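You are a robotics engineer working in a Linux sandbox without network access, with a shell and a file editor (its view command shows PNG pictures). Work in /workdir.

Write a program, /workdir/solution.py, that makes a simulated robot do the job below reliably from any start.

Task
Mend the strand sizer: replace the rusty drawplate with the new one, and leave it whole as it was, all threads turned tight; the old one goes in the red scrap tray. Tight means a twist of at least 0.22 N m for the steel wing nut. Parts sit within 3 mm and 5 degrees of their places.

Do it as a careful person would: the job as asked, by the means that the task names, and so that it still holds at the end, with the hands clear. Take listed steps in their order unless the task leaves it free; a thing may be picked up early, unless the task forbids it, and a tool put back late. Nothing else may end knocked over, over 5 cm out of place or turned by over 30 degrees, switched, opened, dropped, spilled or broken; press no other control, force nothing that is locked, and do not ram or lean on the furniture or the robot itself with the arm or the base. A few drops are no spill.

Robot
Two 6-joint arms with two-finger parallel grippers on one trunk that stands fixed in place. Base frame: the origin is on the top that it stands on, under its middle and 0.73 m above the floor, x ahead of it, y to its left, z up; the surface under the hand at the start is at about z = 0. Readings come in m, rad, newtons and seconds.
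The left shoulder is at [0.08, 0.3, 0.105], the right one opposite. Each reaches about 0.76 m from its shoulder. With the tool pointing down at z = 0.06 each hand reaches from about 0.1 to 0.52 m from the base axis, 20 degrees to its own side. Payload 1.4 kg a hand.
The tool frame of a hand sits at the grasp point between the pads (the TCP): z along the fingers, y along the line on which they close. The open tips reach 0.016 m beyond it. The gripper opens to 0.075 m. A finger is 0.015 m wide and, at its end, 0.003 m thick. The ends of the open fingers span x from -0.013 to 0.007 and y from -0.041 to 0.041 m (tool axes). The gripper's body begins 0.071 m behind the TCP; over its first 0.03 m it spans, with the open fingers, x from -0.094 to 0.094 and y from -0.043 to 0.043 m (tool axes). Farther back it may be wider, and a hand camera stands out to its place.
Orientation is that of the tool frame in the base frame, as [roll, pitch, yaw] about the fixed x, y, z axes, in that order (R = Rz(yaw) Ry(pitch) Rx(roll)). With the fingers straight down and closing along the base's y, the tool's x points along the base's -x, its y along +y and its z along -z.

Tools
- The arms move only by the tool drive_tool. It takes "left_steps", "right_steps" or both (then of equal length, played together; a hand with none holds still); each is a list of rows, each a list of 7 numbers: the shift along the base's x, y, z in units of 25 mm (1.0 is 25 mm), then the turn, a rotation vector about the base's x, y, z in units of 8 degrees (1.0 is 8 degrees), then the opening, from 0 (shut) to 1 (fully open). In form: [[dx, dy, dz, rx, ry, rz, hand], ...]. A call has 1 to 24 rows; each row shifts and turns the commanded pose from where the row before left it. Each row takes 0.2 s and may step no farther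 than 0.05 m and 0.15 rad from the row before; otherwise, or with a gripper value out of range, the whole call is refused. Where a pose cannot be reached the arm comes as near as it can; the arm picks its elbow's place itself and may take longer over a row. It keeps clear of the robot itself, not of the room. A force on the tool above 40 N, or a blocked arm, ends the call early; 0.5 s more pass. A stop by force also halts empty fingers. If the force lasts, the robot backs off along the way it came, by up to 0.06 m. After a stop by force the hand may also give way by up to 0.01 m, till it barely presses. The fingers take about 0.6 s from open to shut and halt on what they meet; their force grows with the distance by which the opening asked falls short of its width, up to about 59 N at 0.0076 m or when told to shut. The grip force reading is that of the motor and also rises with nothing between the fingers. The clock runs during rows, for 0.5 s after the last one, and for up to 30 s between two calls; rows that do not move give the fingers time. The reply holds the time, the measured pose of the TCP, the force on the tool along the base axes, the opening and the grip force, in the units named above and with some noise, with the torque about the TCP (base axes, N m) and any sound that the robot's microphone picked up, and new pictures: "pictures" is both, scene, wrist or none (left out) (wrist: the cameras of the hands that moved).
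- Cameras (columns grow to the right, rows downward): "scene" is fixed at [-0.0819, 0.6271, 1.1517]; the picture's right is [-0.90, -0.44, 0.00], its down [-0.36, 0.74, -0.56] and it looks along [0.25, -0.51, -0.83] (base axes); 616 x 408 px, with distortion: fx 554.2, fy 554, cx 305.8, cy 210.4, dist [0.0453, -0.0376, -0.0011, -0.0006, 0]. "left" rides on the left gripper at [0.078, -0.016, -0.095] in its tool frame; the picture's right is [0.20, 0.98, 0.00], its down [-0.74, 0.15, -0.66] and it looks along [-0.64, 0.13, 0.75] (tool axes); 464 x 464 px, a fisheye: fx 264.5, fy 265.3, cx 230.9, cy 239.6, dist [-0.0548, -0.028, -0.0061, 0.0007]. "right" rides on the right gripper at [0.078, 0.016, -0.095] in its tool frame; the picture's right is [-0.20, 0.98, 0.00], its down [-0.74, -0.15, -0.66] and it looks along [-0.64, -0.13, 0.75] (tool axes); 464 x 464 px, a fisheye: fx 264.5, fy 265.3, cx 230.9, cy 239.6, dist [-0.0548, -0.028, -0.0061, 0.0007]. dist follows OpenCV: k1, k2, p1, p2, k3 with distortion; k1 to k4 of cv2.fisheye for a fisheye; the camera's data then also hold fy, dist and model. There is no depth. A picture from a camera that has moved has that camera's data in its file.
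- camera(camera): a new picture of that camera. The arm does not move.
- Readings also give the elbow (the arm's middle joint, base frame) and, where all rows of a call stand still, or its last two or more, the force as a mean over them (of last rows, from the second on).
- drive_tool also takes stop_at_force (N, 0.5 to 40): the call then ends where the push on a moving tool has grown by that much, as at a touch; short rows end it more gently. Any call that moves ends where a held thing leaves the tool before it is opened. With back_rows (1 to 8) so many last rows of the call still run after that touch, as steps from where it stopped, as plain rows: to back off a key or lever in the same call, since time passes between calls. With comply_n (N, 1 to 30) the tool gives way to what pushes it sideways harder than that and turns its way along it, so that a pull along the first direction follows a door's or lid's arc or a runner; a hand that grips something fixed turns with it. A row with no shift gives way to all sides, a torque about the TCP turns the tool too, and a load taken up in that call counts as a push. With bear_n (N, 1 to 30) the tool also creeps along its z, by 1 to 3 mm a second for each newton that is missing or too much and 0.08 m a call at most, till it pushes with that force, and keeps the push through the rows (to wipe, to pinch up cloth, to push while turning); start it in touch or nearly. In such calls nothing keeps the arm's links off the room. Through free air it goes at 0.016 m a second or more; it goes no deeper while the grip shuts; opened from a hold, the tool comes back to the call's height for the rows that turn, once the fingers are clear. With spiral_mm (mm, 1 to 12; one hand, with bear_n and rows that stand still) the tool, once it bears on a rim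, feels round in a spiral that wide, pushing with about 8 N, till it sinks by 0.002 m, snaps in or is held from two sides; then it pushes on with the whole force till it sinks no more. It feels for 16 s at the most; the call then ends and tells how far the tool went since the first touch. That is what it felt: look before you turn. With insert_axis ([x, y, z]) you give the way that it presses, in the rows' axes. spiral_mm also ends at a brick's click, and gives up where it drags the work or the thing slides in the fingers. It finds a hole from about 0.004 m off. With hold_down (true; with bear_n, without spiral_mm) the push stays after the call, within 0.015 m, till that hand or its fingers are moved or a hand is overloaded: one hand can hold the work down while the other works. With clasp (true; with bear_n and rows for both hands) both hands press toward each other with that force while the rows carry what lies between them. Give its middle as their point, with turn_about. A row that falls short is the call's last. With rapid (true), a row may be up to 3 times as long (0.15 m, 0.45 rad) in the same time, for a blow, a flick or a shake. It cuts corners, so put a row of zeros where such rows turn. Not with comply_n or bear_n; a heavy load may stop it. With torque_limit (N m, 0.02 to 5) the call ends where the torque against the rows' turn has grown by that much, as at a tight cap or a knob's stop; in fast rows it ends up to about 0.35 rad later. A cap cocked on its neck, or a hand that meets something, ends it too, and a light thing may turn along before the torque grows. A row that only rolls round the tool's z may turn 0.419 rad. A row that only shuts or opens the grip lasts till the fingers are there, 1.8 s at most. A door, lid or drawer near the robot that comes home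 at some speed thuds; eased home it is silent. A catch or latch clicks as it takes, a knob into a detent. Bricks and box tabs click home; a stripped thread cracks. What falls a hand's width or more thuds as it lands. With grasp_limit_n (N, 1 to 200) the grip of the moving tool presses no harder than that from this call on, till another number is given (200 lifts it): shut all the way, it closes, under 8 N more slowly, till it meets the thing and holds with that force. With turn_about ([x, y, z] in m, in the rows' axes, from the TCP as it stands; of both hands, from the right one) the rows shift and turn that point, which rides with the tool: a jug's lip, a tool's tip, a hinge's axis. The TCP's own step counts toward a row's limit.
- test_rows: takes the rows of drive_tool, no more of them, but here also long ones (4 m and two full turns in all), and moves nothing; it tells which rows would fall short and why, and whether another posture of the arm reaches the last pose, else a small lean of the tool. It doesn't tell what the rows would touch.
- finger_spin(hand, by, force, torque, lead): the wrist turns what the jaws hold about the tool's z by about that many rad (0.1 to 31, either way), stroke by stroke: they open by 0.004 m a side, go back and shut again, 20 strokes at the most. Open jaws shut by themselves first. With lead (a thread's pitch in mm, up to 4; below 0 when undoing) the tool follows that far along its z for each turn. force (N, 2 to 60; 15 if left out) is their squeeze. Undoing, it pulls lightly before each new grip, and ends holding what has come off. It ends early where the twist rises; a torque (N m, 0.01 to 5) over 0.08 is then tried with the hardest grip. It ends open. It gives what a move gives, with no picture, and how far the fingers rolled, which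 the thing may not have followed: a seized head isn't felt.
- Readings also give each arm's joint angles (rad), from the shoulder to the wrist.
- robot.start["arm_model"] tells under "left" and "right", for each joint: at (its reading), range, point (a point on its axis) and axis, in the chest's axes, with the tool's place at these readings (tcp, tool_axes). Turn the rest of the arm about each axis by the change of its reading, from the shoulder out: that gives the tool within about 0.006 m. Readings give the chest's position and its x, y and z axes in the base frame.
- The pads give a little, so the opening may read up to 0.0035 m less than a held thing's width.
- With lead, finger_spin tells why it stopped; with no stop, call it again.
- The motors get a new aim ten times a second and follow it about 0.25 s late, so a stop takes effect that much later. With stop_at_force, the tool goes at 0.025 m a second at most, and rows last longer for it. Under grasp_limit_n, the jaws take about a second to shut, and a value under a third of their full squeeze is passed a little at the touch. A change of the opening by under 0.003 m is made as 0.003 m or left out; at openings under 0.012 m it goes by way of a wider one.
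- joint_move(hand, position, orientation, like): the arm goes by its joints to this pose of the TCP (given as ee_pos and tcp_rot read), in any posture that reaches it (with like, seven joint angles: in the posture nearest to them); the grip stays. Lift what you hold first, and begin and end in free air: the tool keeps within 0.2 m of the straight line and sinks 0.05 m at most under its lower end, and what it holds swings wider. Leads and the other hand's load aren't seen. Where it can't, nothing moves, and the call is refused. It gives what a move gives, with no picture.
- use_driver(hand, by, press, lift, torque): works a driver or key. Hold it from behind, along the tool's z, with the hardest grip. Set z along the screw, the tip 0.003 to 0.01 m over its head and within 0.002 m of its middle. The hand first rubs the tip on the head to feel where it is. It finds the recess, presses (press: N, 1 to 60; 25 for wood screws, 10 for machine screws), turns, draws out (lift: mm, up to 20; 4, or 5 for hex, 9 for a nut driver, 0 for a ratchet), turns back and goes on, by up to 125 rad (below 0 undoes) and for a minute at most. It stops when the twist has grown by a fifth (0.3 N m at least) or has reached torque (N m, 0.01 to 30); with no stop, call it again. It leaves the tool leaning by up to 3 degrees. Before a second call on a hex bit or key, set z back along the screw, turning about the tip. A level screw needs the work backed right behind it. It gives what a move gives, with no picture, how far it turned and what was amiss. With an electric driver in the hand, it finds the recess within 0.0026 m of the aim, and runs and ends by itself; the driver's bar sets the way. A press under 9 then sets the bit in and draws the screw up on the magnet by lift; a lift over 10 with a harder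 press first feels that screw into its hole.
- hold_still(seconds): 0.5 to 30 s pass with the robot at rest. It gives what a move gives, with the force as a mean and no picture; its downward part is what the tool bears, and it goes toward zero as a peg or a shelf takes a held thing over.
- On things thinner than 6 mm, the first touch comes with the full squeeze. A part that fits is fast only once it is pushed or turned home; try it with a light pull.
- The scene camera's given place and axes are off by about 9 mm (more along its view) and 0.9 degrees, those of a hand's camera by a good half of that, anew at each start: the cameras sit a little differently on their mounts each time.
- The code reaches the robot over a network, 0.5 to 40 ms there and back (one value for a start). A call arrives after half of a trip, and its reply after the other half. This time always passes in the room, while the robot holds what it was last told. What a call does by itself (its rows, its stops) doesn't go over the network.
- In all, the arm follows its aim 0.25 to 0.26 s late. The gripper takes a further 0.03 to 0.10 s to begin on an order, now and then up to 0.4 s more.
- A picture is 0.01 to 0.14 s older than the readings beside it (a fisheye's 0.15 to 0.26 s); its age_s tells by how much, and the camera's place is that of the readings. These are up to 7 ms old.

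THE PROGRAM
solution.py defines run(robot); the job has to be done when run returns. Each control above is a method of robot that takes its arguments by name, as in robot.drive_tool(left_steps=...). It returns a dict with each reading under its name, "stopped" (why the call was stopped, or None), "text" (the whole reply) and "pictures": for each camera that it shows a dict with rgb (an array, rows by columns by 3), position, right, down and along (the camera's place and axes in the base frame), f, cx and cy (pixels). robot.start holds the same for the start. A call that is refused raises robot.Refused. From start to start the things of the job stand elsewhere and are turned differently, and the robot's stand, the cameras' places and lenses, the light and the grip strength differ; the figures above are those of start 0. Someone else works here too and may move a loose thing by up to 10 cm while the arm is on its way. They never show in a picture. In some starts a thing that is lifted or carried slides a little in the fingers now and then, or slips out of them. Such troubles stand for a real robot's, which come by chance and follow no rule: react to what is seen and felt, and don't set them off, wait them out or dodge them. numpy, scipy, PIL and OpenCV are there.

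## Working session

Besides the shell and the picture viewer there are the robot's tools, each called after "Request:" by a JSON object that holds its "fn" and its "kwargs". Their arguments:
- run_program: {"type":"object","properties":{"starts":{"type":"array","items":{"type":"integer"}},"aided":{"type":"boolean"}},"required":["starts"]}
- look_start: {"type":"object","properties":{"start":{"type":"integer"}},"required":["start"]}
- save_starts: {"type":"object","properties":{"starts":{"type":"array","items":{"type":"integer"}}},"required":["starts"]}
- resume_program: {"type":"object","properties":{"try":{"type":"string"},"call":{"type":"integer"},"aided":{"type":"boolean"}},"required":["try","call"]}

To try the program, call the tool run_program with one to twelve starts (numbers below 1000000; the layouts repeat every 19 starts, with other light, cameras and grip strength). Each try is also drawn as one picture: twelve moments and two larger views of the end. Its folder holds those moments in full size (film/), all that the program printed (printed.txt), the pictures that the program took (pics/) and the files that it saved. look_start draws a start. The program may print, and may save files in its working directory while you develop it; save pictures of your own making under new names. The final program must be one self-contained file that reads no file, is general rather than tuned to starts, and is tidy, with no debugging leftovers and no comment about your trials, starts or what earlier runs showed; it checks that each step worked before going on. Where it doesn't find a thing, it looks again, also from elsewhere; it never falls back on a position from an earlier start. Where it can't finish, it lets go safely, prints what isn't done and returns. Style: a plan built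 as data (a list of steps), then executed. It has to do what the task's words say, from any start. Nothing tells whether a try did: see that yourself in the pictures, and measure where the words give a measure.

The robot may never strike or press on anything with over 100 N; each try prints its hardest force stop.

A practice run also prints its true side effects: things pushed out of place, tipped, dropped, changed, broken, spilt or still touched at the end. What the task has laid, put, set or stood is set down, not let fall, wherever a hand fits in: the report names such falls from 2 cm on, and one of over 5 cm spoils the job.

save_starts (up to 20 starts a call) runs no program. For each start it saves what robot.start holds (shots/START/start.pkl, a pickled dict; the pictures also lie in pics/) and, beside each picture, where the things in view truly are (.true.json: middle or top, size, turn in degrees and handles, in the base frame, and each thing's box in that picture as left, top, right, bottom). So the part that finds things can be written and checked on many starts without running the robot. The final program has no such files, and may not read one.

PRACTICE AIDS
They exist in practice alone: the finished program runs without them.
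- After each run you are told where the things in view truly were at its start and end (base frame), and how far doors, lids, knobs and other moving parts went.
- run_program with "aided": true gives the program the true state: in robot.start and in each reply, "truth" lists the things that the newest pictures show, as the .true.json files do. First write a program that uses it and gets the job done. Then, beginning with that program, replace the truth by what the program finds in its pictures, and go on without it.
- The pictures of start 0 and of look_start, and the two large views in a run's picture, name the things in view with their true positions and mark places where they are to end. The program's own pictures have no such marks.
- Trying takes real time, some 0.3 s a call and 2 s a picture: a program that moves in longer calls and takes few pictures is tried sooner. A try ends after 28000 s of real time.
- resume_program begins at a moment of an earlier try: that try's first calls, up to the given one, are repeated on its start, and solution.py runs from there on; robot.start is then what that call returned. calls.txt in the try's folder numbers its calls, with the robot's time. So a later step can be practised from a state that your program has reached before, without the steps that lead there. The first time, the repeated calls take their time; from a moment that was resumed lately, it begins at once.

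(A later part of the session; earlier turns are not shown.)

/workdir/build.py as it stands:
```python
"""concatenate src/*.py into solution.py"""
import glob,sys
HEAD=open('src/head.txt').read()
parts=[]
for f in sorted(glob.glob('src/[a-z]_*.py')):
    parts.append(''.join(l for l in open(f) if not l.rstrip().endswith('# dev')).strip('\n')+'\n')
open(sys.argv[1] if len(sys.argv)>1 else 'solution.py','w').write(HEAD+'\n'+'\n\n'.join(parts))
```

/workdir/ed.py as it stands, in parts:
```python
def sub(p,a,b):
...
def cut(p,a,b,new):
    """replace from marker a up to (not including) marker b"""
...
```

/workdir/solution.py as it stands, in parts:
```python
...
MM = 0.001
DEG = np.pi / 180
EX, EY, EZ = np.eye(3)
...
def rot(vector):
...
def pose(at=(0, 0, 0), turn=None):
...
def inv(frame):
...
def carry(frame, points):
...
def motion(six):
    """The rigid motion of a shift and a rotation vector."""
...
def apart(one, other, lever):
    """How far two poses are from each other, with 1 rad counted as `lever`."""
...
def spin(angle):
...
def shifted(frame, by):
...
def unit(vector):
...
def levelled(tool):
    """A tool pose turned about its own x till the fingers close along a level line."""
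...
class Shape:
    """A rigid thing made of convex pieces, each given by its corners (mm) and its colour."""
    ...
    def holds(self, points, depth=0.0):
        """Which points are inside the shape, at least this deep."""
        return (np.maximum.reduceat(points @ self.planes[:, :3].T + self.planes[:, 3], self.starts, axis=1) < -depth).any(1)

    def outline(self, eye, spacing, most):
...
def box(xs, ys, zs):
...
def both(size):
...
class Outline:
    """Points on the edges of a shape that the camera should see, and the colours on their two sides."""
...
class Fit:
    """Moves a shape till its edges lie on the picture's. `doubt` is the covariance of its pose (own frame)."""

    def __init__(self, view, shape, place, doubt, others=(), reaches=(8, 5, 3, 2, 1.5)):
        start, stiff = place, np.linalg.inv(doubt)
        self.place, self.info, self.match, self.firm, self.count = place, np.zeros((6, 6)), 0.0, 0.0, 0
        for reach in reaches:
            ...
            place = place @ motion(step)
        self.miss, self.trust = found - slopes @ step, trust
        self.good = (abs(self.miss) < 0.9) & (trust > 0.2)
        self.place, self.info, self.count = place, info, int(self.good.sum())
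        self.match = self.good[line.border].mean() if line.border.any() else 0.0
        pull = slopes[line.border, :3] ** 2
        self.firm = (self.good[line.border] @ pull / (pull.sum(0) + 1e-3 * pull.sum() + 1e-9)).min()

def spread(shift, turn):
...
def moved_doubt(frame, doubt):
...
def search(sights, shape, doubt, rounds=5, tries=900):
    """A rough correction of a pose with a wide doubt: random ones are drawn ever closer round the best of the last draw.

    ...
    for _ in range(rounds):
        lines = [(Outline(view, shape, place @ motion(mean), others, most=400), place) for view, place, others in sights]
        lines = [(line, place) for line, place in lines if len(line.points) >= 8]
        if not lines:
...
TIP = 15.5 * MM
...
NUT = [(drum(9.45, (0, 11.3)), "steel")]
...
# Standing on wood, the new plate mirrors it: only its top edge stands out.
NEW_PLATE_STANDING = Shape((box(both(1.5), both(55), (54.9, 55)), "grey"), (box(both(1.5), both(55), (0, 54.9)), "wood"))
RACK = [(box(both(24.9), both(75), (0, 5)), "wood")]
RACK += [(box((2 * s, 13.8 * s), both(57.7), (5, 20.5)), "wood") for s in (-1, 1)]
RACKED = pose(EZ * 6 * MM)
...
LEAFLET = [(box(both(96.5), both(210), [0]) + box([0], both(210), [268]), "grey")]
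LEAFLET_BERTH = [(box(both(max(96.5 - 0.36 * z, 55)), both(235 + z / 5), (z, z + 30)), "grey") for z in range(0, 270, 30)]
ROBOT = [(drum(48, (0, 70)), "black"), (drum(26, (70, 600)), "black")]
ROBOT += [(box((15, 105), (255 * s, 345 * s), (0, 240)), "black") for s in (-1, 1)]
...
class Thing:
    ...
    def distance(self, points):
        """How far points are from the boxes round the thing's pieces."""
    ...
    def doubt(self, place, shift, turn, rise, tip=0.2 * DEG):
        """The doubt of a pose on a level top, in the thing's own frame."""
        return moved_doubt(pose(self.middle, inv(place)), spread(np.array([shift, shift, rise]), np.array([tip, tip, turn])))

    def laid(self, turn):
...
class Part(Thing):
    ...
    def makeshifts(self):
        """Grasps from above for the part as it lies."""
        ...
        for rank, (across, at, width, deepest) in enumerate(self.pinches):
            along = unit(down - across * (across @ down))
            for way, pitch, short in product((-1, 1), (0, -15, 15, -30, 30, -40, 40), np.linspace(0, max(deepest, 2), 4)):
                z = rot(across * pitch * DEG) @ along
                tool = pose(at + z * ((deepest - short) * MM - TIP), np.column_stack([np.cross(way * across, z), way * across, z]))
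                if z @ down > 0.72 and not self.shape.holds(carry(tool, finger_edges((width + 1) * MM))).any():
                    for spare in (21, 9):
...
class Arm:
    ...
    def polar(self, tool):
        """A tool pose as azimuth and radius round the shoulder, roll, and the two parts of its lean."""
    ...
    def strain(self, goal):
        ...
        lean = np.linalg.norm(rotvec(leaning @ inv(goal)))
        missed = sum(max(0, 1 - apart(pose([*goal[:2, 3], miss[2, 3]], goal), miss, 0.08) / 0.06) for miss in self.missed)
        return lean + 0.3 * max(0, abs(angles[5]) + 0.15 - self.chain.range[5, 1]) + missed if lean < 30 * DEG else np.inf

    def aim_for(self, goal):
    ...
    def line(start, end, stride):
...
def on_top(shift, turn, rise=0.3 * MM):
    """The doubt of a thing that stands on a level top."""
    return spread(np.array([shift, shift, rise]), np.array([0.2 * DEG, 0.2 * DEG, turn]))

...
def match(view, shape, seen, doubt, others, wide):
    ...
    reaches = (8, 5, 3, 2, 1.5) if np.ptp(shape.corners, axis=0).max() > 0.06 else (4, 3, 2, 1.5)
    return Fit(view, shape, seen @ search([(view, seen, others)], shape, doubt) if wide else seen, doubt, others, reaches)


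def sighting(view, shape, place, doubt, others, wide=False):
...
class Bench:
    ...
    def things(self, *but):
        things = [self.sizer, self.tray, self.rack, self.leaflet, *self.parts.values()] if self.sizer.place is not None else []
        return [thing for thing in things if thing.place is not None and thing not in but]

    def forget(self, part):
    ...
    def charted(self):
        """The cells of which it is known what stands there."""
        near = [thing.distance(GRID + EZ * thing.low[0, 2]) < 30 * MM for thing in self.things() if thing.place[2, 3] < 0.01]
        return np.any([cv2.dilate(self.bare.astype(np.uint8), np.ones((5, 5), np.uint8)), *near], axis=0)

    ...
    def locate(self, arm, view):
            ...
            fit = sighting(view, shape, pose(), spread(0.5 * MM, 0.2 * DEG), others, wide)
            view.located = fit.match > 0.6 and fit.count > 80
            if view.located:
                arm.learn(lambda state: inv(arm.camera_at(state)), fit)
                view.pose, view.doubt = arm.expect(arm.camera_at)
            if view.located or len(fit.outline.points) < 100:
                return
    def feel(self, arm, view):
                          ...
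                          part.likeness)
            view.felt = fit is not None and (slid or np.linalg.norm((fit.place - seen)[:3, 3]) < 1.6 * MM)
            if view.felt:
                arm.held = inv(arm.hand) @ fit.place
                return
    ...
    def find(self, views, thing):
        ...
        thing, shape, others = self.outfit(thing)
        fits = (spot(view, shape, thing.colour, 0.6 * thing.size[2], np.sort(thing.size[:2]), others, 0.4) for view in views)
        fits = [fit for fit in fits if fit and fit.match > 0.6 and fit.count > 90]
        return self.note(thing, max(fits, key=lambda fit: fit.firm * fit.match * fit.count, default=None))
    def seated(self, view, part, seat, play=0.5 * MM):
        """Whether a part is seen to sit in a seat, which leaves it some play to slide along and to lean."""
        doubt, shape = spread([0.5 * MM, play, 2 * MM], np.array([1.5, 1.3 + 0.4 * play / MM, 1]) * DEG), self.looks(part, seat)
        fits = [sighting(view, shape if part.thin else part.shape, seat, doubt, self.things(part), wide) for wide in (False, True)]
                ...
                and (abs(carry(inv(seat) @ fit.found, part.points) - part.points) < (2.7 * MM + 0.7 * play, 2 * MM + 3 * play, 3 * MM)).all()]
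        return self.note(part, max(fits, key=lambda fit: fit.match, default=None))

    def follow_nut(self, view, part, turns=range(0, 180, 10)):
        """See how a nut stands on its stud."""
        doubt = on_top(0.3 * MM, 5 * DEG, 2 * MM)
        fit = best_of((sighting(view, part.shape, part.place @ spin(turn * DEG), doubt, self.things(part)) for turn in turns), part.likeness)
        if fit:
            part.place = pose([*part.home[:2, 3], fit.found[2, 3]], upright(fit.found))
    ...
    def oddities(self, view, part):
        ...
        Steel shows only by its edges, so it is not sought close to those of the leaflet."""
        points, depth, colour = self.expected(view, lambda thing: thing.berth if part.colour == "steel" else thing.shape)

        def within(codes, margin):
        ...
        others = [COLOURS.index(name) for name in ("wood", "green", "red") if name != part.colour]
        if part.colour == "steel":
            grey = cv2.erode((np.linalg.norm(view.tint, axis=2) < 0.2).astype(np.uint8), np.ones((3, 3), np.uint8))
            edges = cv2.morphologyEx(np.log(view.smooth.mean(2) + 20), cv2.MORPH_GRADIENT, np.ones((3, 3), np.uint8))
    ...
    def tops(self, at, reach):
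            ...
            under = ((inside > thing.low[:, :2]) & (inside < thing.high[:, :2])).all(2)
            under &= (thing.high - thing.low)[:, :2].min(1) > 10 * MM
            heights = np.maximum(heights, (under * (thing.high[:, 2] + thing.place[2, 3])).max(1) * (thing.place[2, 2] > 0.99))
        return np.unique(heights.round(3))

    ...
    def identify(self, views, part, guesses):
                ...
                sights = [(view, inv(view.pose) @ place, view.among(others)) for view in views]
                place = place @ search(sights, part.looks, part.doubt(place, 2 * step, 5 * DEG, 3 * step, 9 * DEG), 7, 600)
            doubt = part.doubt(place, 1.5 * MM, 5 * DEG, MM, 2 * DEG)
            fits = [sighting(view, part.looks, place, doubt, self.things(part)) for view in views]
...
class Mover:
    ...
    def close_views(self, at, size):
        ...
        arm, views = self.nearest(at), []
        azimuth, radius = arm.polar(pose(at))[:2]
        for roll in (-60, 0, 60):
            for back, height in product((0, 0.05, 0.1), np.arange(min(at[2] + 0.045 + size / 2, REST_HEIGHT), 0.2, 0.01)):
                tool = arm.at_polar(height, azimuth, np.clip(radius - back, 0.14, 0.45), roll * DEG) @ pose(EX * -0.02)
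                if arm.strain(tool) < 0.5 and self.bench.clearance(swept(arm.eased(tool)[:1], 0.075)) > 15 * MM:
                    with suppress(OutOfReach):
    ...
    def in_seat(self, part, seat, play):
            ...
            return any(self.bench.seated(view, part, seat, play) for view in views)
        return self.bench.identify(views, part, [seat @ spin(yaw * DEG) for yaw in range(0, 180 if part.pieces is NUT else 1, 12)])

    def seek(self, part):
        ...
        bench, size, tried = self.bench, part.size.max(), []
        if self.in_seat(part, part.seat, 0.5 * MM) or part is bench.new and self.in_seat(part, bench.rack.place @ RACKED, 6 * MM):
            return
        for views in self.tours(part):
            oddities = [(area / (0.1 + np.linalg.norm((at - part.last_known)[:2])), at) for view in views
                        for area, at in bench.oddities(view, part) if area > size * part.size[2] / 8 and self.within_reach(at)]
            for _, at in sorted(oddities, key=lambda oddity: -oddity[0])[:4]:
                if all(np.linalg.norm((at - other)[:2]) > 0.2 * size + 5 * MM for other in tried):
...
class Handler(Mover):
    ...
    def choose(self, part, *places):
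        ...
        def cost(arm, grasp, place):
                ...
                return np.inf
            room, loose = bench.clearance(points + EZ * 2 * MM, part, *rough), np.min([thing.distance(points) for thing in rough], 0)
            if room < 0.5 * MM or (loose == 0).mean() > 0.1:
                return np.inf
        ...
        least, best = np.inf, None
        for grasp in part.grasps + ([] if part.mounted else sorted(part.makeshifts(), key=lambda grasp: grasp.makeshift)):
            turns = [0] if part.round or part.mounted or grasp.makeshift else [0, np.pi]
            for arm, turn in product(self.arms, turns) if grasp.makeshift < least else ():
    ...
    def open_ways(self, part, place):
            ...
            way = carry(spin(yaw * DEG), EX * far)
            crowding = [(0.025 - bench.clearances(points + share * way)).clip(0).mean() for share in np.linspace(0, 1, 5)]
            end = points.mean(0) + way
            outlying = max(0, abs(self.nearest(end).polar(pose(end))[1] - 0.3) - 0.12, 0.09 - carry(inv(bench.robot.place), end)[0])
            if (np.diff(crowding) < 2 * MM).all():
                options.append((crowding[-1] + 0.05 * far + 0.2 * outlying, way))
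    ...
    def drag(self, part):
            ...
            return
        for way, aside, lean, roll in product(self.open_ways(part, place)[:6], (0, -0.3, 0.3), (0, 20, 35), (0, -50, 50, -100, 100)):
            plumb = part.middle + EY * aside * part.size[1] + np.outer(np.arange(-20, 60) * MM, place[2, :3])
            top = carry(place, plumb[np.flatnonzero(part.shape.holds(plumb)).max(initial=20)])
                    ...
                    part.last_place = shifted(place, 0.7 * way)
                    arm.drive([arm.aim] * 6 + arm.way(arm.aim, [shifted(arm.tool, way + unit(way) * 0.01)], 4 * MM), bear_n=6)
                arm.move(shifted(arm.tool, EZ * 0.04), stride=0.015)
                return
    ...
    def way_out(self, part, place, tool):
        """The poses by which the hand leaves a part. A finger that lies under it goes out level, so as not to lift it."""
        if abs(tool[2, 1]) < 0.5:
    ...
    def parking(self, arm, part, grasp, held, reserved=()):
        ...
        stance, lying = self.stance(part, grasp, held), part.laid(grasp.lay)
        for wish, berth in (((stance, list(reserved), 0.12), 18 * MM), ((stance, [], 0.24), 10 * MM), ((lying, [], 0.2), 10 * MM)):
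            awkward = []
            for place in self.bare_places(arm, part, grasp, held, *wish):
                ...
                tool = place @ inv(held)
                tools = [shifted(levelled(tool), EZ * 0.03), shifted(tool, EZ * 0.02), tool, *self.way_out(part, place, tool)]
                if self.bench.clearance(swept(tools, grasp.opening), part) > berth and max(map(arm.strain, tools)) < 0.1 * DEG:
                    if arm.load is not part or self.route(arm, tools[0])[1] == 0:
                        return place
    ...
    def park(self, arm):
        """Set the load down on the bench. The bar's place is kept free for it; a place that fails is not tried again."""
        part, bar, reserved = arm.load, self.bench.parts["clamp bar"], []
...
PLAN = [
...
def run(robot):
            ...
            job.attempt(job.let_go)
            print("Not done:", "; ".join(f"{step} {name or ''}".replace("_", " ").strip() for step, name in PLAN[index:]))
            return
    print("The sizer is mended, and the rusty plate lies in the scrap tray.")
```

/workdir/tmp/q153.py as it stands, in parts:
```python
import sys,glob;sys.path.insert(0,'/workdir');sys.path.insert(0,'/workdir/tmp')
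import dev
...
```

```bash
cd /workdir && cp -r src tmp/src_036 && cat > tmp/e2.py <<'E'
import sys;sys.path.insert(0,'/workdir')
from ed import *
sub('b','''        return (np.maximum.reduceat(points @ self.planes[:, :3].T + self.planes[:, 3], self.starts, axis=1) < -depth).any(1)
''','''        heights = points @ self.planes[:, :3].T + self.planes[:, 3]
        return (np.maximum.reduceat(heights, self.starts, axis=1) < -depth).any(1)
''')
sub('c','''        self.miss, self.trust = found - slopes @ step, trust
        self.good = (abs(self.miss) < 0.9) & (trust > 0.2)
        self.place, self.info, self.count = place, info, int(self.good.sum())
        self.match = self.good[line.border].mean() if''','''        good = (abs(found - slopes @ step) < 0.9) & (trust > 0.2)
        self.good = good  # dev
        self.place, self.info, self.count = place, info, int(good.sum())
        self.match = good[line.border].mean() if''')
sub('c','self.firm = (self.good[','self.firm = (good[')
sub('c','''    """Moves a shape till its edges lie on the picture's. `doubt` is the covariance of its pose (own frame)."""
''','''    """Moves a shape till its edges lie on the picture's. `doubt` is the covariance of its pose (own frame).

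    `count` edge points then agree. `match` is their share, `firm` their share in the direction that is worst off.
    """
''')
sub('c','''"""A rough correction of a pose with a wide doubt: random ones are drawn ever closer round the best of the last draw.''','''"""A rough correction of a pose with a wide doubt: random ones are drawn ever closer round the best so far.''')
sub('c','''        lines = [(Outline(view, shape, place @ motion(mean), others, most=400), place) for view, place, others in sights]
''','''        lines = [(Outline(view, shape, place @ motion(mean), others, 400), place) for view, place, others in sights]
''')
sub('d','''NEW_PLATE_STANDING = Shape((box(both(1.5), both(55), (54.9, 55)), "grey"), (box''','''NEW_PLATE_STANDING = Shape((box(both(1.5), both(55), (54.9, 55)), "grey"),
                           (box''')
sub('d','''(z, z + 30)), "grey") for z in range(0, 270, 30)]''','''(z, z + 30)), "grey")
                 for z in range(0, 270, 30)]''')
sub('d','''        return moved_doubt(pose(self.middle, inv(place)), spread(np.array([shift, shift, rise]), np.array([tip, tip, turn])))
''','''        return moved_doubt(pose(self.middle, inv(place)), spread([shift, shift, rise], [tip, tip, turn]))
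''')
sub('d','''            along = unit(down - across * (across @ down))
            for way, pitch, short in product((-1, 1), (0, -15, 15, -30, 30, -40, 40), np.linspace(0, max(deepest, 2), 4)):
                z = rot(across * pitch * DEG) @ along
                tool = pose(at + z * ((deepest - short) * MM - TIP), np.column_stack([np.cross(way * across, z), way * across, z]))
''','''            along, shorts = unit(down - across * (across @ down)), np.linspace(0, max(deepest, 2), 4)
            for y, pitch, short in product((-across, across), (0, -15, 15, -30, 30, -40, 40), shorts):
                z = rot(across * pitch * DEG) @ along
                tool = pose(at + z * ((deepest - short) * MM - TIP), np.column_stack([np.cross(y, z), y, z]))
''')
sub('e','''        missed = sum(max(0, 1 - apart(pose([*goal[:2, 3], miss[2, 3]], goal), miss, 0.08) / 0.06) for miss in self.missed)
        return lean + 0.3 * max(0, abs(angles[5]) + 0.15 - self.chain.range[5, 1]) + missed if lean < 30 * DEG else np.inf
''','''        rolled = max(0, abs(angles[5]) + 0.15 - self.chain.range[5, 1])
        offs = [apart(pose([*goal[:2, 3], miss[2, 3]], goal), miss, 0.08) for miss in self.missed]
        return lean + 0.3 * rolled + sum(max(0, 1 - off / 0.06) for off in offs) if lean < 30 * DEG else np.inf
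''')
sub('f','''    return spread(np.array([shift, shift, rise]), np.array([0.2 * DEG, 0.2 * DEG, turn]))''','''    return spread([shift, shift, rise], [0.2 * DEG, 0.2 * DEG, turn])''')
sub('f','''    return Fit(view, shape, seen @ search([(view, seen, others)], shape, doubt) if wide else seen, doubt, others, reaches)
''','''    start = seen @ search([(view, seen, others)], shape, doubt) if wide else seen
    return Fit(view, shape, start, doubt, others, reaches)
''')
sub('f','''        things = [self.sizer, self.tray, self.rack, self.leaflet, *self.parts.values()] if self.sizer.place is not None else []
        return [thing for thing in things if thing.place is not None and thing not in but]
''','''        """The things whose places are known. None is, till the sizer is found."""
        things = [self.sizer, self.tray, self.rack, self.leaflet, *self.parts.values()] * (self.sizer.place is not None)
        return [thing for thing in things if thing.place is not None and thing not in but]
''')
sub('f','''< 30 * MM for thing in self.things() if thing.place[2, 3] < 0.01]''','''< 30 * MM
                for thing in self.things() if thing.place[2, 3] < 0.01]''')
sub('f','''            view.located = fit.match > 0.6 and fit.count > 80
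            if view.located:
''','''            located = fit.match > 0.6 and fit.count > 80
            view.located = located  # dev
            if located:
''')
sub('f','if view.located or len','if located or len')
sub('f','''            view.felt = fit is not None and (slid or np.linalg.norm((fit.place - seen)[:3, 3]) < 1.6 * MM)
            if view.felt:
''','''            view.felt = fit is not None and (slid or np.linalg.norm((fit.place - seen)[:3, 3]) < 1.6 * MM)  # dev
            if fit and (slid or np.linalg.norm((fit.place - seen)[:3, 3]) < 1.6 * MM):
''')
sub('f','''        fits = (spot(view, shape, thing.colour, 0.6 * thing.size[2], np.sort(thing.size[:2]), others, 0.4) for view in views)
''','''        height, size = 0.6 * thing.size[2], np.sort(thing.size[:2])
        fits = (spot(view, shape, thing.colour, height, size, others, 0.4) for view in views)
''')
cut('f','''        doubt, shape = spread([0.5 * MM, play''','''        return self.note(part, max(fits, key=lambda fit: fit.match, default''','''        doubt = spread([0.5 * MM, play, 2 * MM], np.array([1.5, 1.3 + 0.4 * play / MM, 1]) * DEG)
        shape = self.looks(part, seat) if part.thin else part.shape
        leeway = (2.7 * MM + 0.7 * play, 2 * MM + 3 * play, 3 * MM)
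        fits = [sighting(view, shape, seat, doubt, self.things(part), wide) for wide in (False, True)]
        fits = [fit for fit in fits if fit.match > 0.7 and fit.count > 25
                and (abs(carry(inv(seat) @ fit.found, part.points) - part.points) < leeway).all()]
''')
sub('f','''    def follow_nut(self, view, part, turns=range(0, 180, 10)):''','''    def follow_nut(self, view, part):''')
sub('f','''        doubt = on_top(0.3 * MM, 5 * DEG, 2 * MM)
        fit = best_of((sighting(view, part.shape, part.place @ spin(turn * DEG), doubt, self.things(part)) for turn in turns), part.likeness)
''','''        doubt, places = on_top(0.3 * MM, 5 * DEG, 2 * MM), [part.place @ spin(turn * DEG) for turn in range(0, 180, 10)]
        fit = best_of((sighting(view, part.shape, place, doubt, self.things(part)) for place in places), part.likeness)
''')
sub('f','''        points, depth, colour = self.expected(view, lambda thing: thing.berth if part.colour == "steel" else thing.shape)
''','''        steel = part.colour == "steel"
        points, depth, colour = self.expected(view, lambda thing: thing.berth if steel else thing.shape)
''')
sub('f','''        if part.colour == "steel":
''','''        if steel:
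''')
sub('f','''            under &= (thing.high - thing.low)[:, :2].min(1) > 10 * MM
            heights = np.maximum(heights, (under * (thing.high[:, 2] + thing.place[2, 3])).max(1) * (thing.place[2, 2] > 0.99))
''','''            under &= ((thing.high - thing.low)[:, :2].min(1) > 10 * MM) & (thing.place[2, 2] > 0.99)
            heights = np.maximum(heights, (under * (thing.high[:, 2] + thing.place[2, 3])).max(1))
''')
sub('f','''                place = place @ search(sights, part.looks, part.doubt(place, 2 * step, 5 * DEG, 3 * step, 9 * DEG), 7, 600)
''','''                doubt = part.doubt(place, 2 * step, 5 * DEG, 3 * step, 9 * DEG)
                place = place @ search(sights, part.looks, doubt, 7, 600)
''')
sub('g','''        azimuth, radius = arm.polar(pose(at))[:2]
        for roll in (-60, 0, 60):
            for back, height in product((0, 0.05, 0.1), np.arange(min(at[2] + 0.045 + size / 2, REST_HEIGHT), 0.2, 0.01)):
''','''        azimuth, radius = arm.polar(pose(at))[:2]
        heights = np.arange(min(at[2] + 0.045 + size / 2, REST_HEIGHT), 0.2, 0.01)
        for roll in (-60, 0, 60):
            for back, height in product((0, 0.05, 0.1), heights):
''')
sub('g','''        return self.bench.identify(views, part, [seat @ spin(yaw * DEG) for yaw in range(0, 180 if part.pieces is NUT else 1, 12)])
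''','''        yaws = range(0, 180, 12) if part.pieces is NUT else [0]
        return self.bench.identify(views, part, [seat @ spin(yaw * DEG) for yaw in yaws])
''')
sub('g','''        if self.in_seat(part, part.seat, 0.5 * MM) or part is bench.new and self.in_seat(part, bench.rack.place @ RACKED, 6 * MM):
            return
''','''        seats = [(part.seat, 0.5 * MM)] + [(bench.rack.place @ RACKED, 6 * MM)] * (part is bench.new)
        if any(self.in_seat(part, seat, play) for seat, play in seats):
            return
''')
sub('g','''                        for area, at in bench.oddities(view, part) if area > size * part.size[2] / 8 and self.within_reach(at)]''','''                        for area, at in bench.oddities(view, part)
                        if area > size * part.size[2] / 8 and self.within_reach(at)]''')
sub('g','''            room, loose = bench.clearance(points + EZ * 2 * MM, part, *rough), np.min([thing.distance(points) for thing in rough], 0)
''','''            room = bench.clearance(points + EZ * 2 * MM, part, *rough)
            loose = np.min([thing.distance(points) for thing in rough], axis=0)
''')
sub('g','''        for grasp in part.grasps + ([] if part.mounted else sorted(part.makeshifts(), key=lambda grasp: grasp.makeshift)):
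''','''        makeshifts = [] if part.mounted else sorted(part.makeshifts(), key=lambda grasp: grasp.makeshift)
        for grasp in part.grasps + makeshifts:
''')
sub('g','''            crowding = [(0.025 - bench.clearances(points + share * way)).clip(0).mean() for share in np.linspace(0, 1, 5)]
''','''            crowding = [(0.025 - bench.clearances(points + by)).clip(0).mean() for by in np.linspace(0 * way, way, 5)]
''')
sub('g','''            outlying = max(0, abs(self.nearest(end).polar(pose(end))[1] - 0.3) - 0.12, 0.09 - carry(inv(bench.robot.place), end)[0])
''','''            radius, ahead = self.nearest(end).polar(pose(end))[1], carry(inv(bench.robot.place), end)[0]
            outlying = max(0, abs(radius - 0.3) - 0.12, 0.09 - ahead)
''')
sub('g','''        for way, aside, lean, roll in product(self.open_ways(part, place)[:6], (0, -0.3, 0.3), (0, 20, 35), (0, -50, 50, -100, 100)):
''','''        ways = self.open_ways(part, place)[:6]
        for way, aside, lean, roll in product(ways, (0, -0.3, 0.3), (0, 20, 35), (0, -50, 50, -100, 100)):
''')
sub('g','''                    arm.drive([arm.aim] * 6 + arm.way(arm.aim, [shifted(arm.tool, way + unit(way) * 0.01)], 4 * MM), bear_n=6)
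''','''                    end = shifted(arm.tool, way + unit(way) * 0.01)
                    arm.drive([arm.aim] * 6 + arm.way(arm.aim, [end], 4 * MM), bear_n=6)
''')
sub('g','''"""The poses by which the hand leaves a part. A finger that lies under it goes out level, so as not to lift it."""''','''"""The poses by which the hand leaves a part. A finger under it goes out level, so as not to lift it."""''')
sub('g','''        for wish, berth in (((stance, list(reserved), 0.12), 18 * MM), ((stance, [], 0.24), 10 * MM), ((lying, [], 0.2), 10 * MM)):
''','''        wishes = (stance, list(reserved), 0.12, 18 * MM), (stance, [], 0.24, 10 * MM), (lying, [], 0.2, 10 * MM)
        for *wish, berth in wishes:
''')
sub('g','''                tools = [shifted(levelled(tool), EZ * 0.03), shifted(tool, EZ * 0.02), tool, *self.way_out(part, place, tool)]
                if self.bench.clearance(swept(tools, grasp.opening), part) > berth and max(map(arm.strain, tools)) < 0.1 * DEG:
''','''                tools = [shifted(levelled(tool), EZ * 0.03), shifted(tool, EZ * 0.02), tool]
                tools += self.way_out(part, place, tool)
                room = self.bench.clearance(swept(tools, grasp.opening), part)
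                if room > berth and max(map(arm.strain, tools)) < 0.1 * DEG:
''')
sub('g','''"""Set the load down on the bench. The bar's place is kept free for it; a place that fails is not tried again."""''','''"""Set the load down on the bench. A place is kept free for the bar; one that fails is not tried again."""''')
sub('g','''            print("Not done:", "; ".join(f"{step} {name or ''}".replace("_", " ").strip() for step, name in PLAN[index:]))
''','''            left = (" ".join(filter(None, entry)).replace("_", " ") for entry in PLAN[index:])
            print("Not done:", "; ".join(left))
''')
E
python3 tmp/e2.py && python3 build.py && awk 'length>120' solution.py; grep -n "follow_nut(" src/*.py | cut -c1-120; python3 -c "
import solution as s
print('; '.join(' '.join(filter(None,e)).replace('_',' ') for e in s.PLAN))"; export OMP_NUM_THREADS=1 OPENBLAS_NUM_THREADS=1; timeout 500 python3 tmp/q153.py | tail -5; timeout 400 python3 tmp/mock.py 5 runs/036_start138 runs/036_start178
```

```text
src/f_bench.py:261:    def follow_nut(self, view, part):
src/g_job.py:690:        self.bench.follow_nut(self.bench.look(arm), part)
src/g_job.py:759:        self.bench.follow_nut(self.bench.look(arm), part)
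survey; unscrew right wing nut; unscrew left wing nut; take off left collar; take off right collar; take off clamp bar; scrap rusty plate; put on new plate; put on clamp bar; put on right collar; put on left collar; screw on left wing nut; screw on right wing nut; withdraw
[291.78 -19.82   0.     0.     0.   -18.  ]
True 1.4657929489878945 [ 141.97 -199.17   11.04] tilt 90
('right', np.float64(3.0), 0.0214)
0.3765027607595418
0.0 [(np.float64(0.2), 12), (np.float64(0.2), 12), (np.float64(0.2), 13), (np.float64(0.2), 14), (np.float64(0.2), 15), (np.float64(0.2), 16), (np.float64(0.2), 17), (np.float64(0.2), 17), (np.float64(0.2), 18), (np.float64(0.2), 19), (np.float64(0.2), 19), (np.float64(0.2), 20), (np.float64(0.2), 20), (np.float64(0.2), 21), (np.float64(0.2), 21), (np.float64(0.2), 22), (np.float64(0.2), 22), (np.float64(0.2), 22), (np.float64(0.2), 23), (np.float64(0.2), 23), (np.float64(0.2), 24)]
tart138 8 [-122.   49.] ['l0.0/0/r0.25/-24'] ok l lean 0 tilt 0 roll -34 2s
tart138 8 [-150.   16.] ['l0.0/0/r0.27/-37'] ok l lean 0 tilt 0 roll -35 3s
tart138 8 [-98. -51.] ['l0.0/0/r0.36/-13'] ok l lean 0 tilt 0 roll -34 2s
tart138 9 [-111.  -84.] ['r0.0/0/r0.26/32'] ok r lean 0 tilt 0 roll -0 1s
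tart138 9 [ -77. -266.] ['r0.0/0/r0.16/57'] ok r lean 0 tilt 0 roll -0 1s
tart138 9 [ -69. -221.] ['r0.0/0/r0.18/0'] ok r lean 0 tilt 0 roll 0 1s
tart138 10 [-150.  176.] ['l0.0/0/r0.12/54'] ok l lean 0 tilt 0 roll -0 1s
tart138 10 [-77.  99.] ['l0.0/0/r0.23/-79'] ok l lean 0 tilt 0 roll 0 1s
tart138 10 [-95. 236.] ['l0.0/0/r0.11/-48'] ok l lean 0 tilt 0 roll 0 2s
tart138 11 [197.  83.] ['l2.9/0/r0.44/-52', 'park[100, 100]', 'l0.0/0/r0.35/-27'] ok l lean 0 tilt 0 roll 90 12s
tart138 11 [165.  48.] ['l2.8/0/r0.43/4', 'park[100, 70]', 'l0.0/0/r0.37/-23'] ok l lean 0 tilt 0 roll 90 6s
tart138 11 [106.  -0.] ['l0.0/0/r0.42/-28'] ok l lean 0 tilt 0 roll 90 1s
tart138 12 [  97. -155.] ['r0.0/0/r0.36/46'] ok r lean 0 tilt 0 roll 90 1s
tart138 12 [  92. -168.] ['r0.0/0/r0.35/53'] ok r lean 0 tilt 0 roll 90 1s
tart138 12 [124. -33.] ['r0.0/0/r0.45/39'] ok r lean 0 tilt 0 roll 90 1s
tart178 8 [-148.   35.] ['r0.0/0/r0.23/2'] ok r lean 15 tilt 0 roll 42 3s
tart178 8 [-96.  79.] ['r0.0/0/r0.28/-11'] ok r lean 0 tilt 0 roll 42 3s
tart178 8 [-153.   63.] ['r0.0/0/r0.27/-0'] ok r lean 5 tilt 0 roll 40 4s
tart178 9 [  85. -349.] ['r0.0/0/r0.30/-6'] ok r lean 0 tilt 0 roll -0 2s
tart178 9 [ 134. -290.] ['r0.0/0/r0.32/6'] ok r lean 0 tilt 0 roll -0 2s
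tart178 9 [ 153. -237.] ['r0.0/0/r0.33/-56'] ok r lean 0 tilt 0 roll -0 2s
tart178 10 [ 126. -192.] ['r0.0/0/r0.30/-60'] ok r lean 0 tilt 0 roll -0 1s
tart178 10 [  56. -227.] ['r0.0/0/r0.23/7'] ok r lean 0 tilt 0 roll -0 2s
tart178 10 [  80. -229.] ['r0.0/0/r0.26/-27'] ok r lean 0 tilt 0 roll -0 2s
tart178 11 [-165.  182.] ['r0.0/0/r0.39/65'] ok r lean 0 tilt 0 roll 90 1s
tart178 11 [-174.  151.] ['r0.0/0/r0.36/-93'] ok r lean 0 tilt 0 roll 90 2s
tart178 11 [-127.  249.] ['r0.0/0/r0.46/-60'] ok r lean 0 tilt 0 roll 90 1s
tart178 12 [115. 105.] ['r0.0/0/r0.43/-1'] ok r lean 0 tilt 0 roll 90 1s
tart178 12 [115.  84.] ['r0.0/0/r0.41/-8'] ok r lean 0 tilt 0 roll 90 3s
tart178 12 [ 76. -52.] ['r3.7/0/r0.30/-85', 'park[90, -190]', 'r0.0/0/r0.27/-4'] ok r lean 0 tilt 0 roll 90 17s
```

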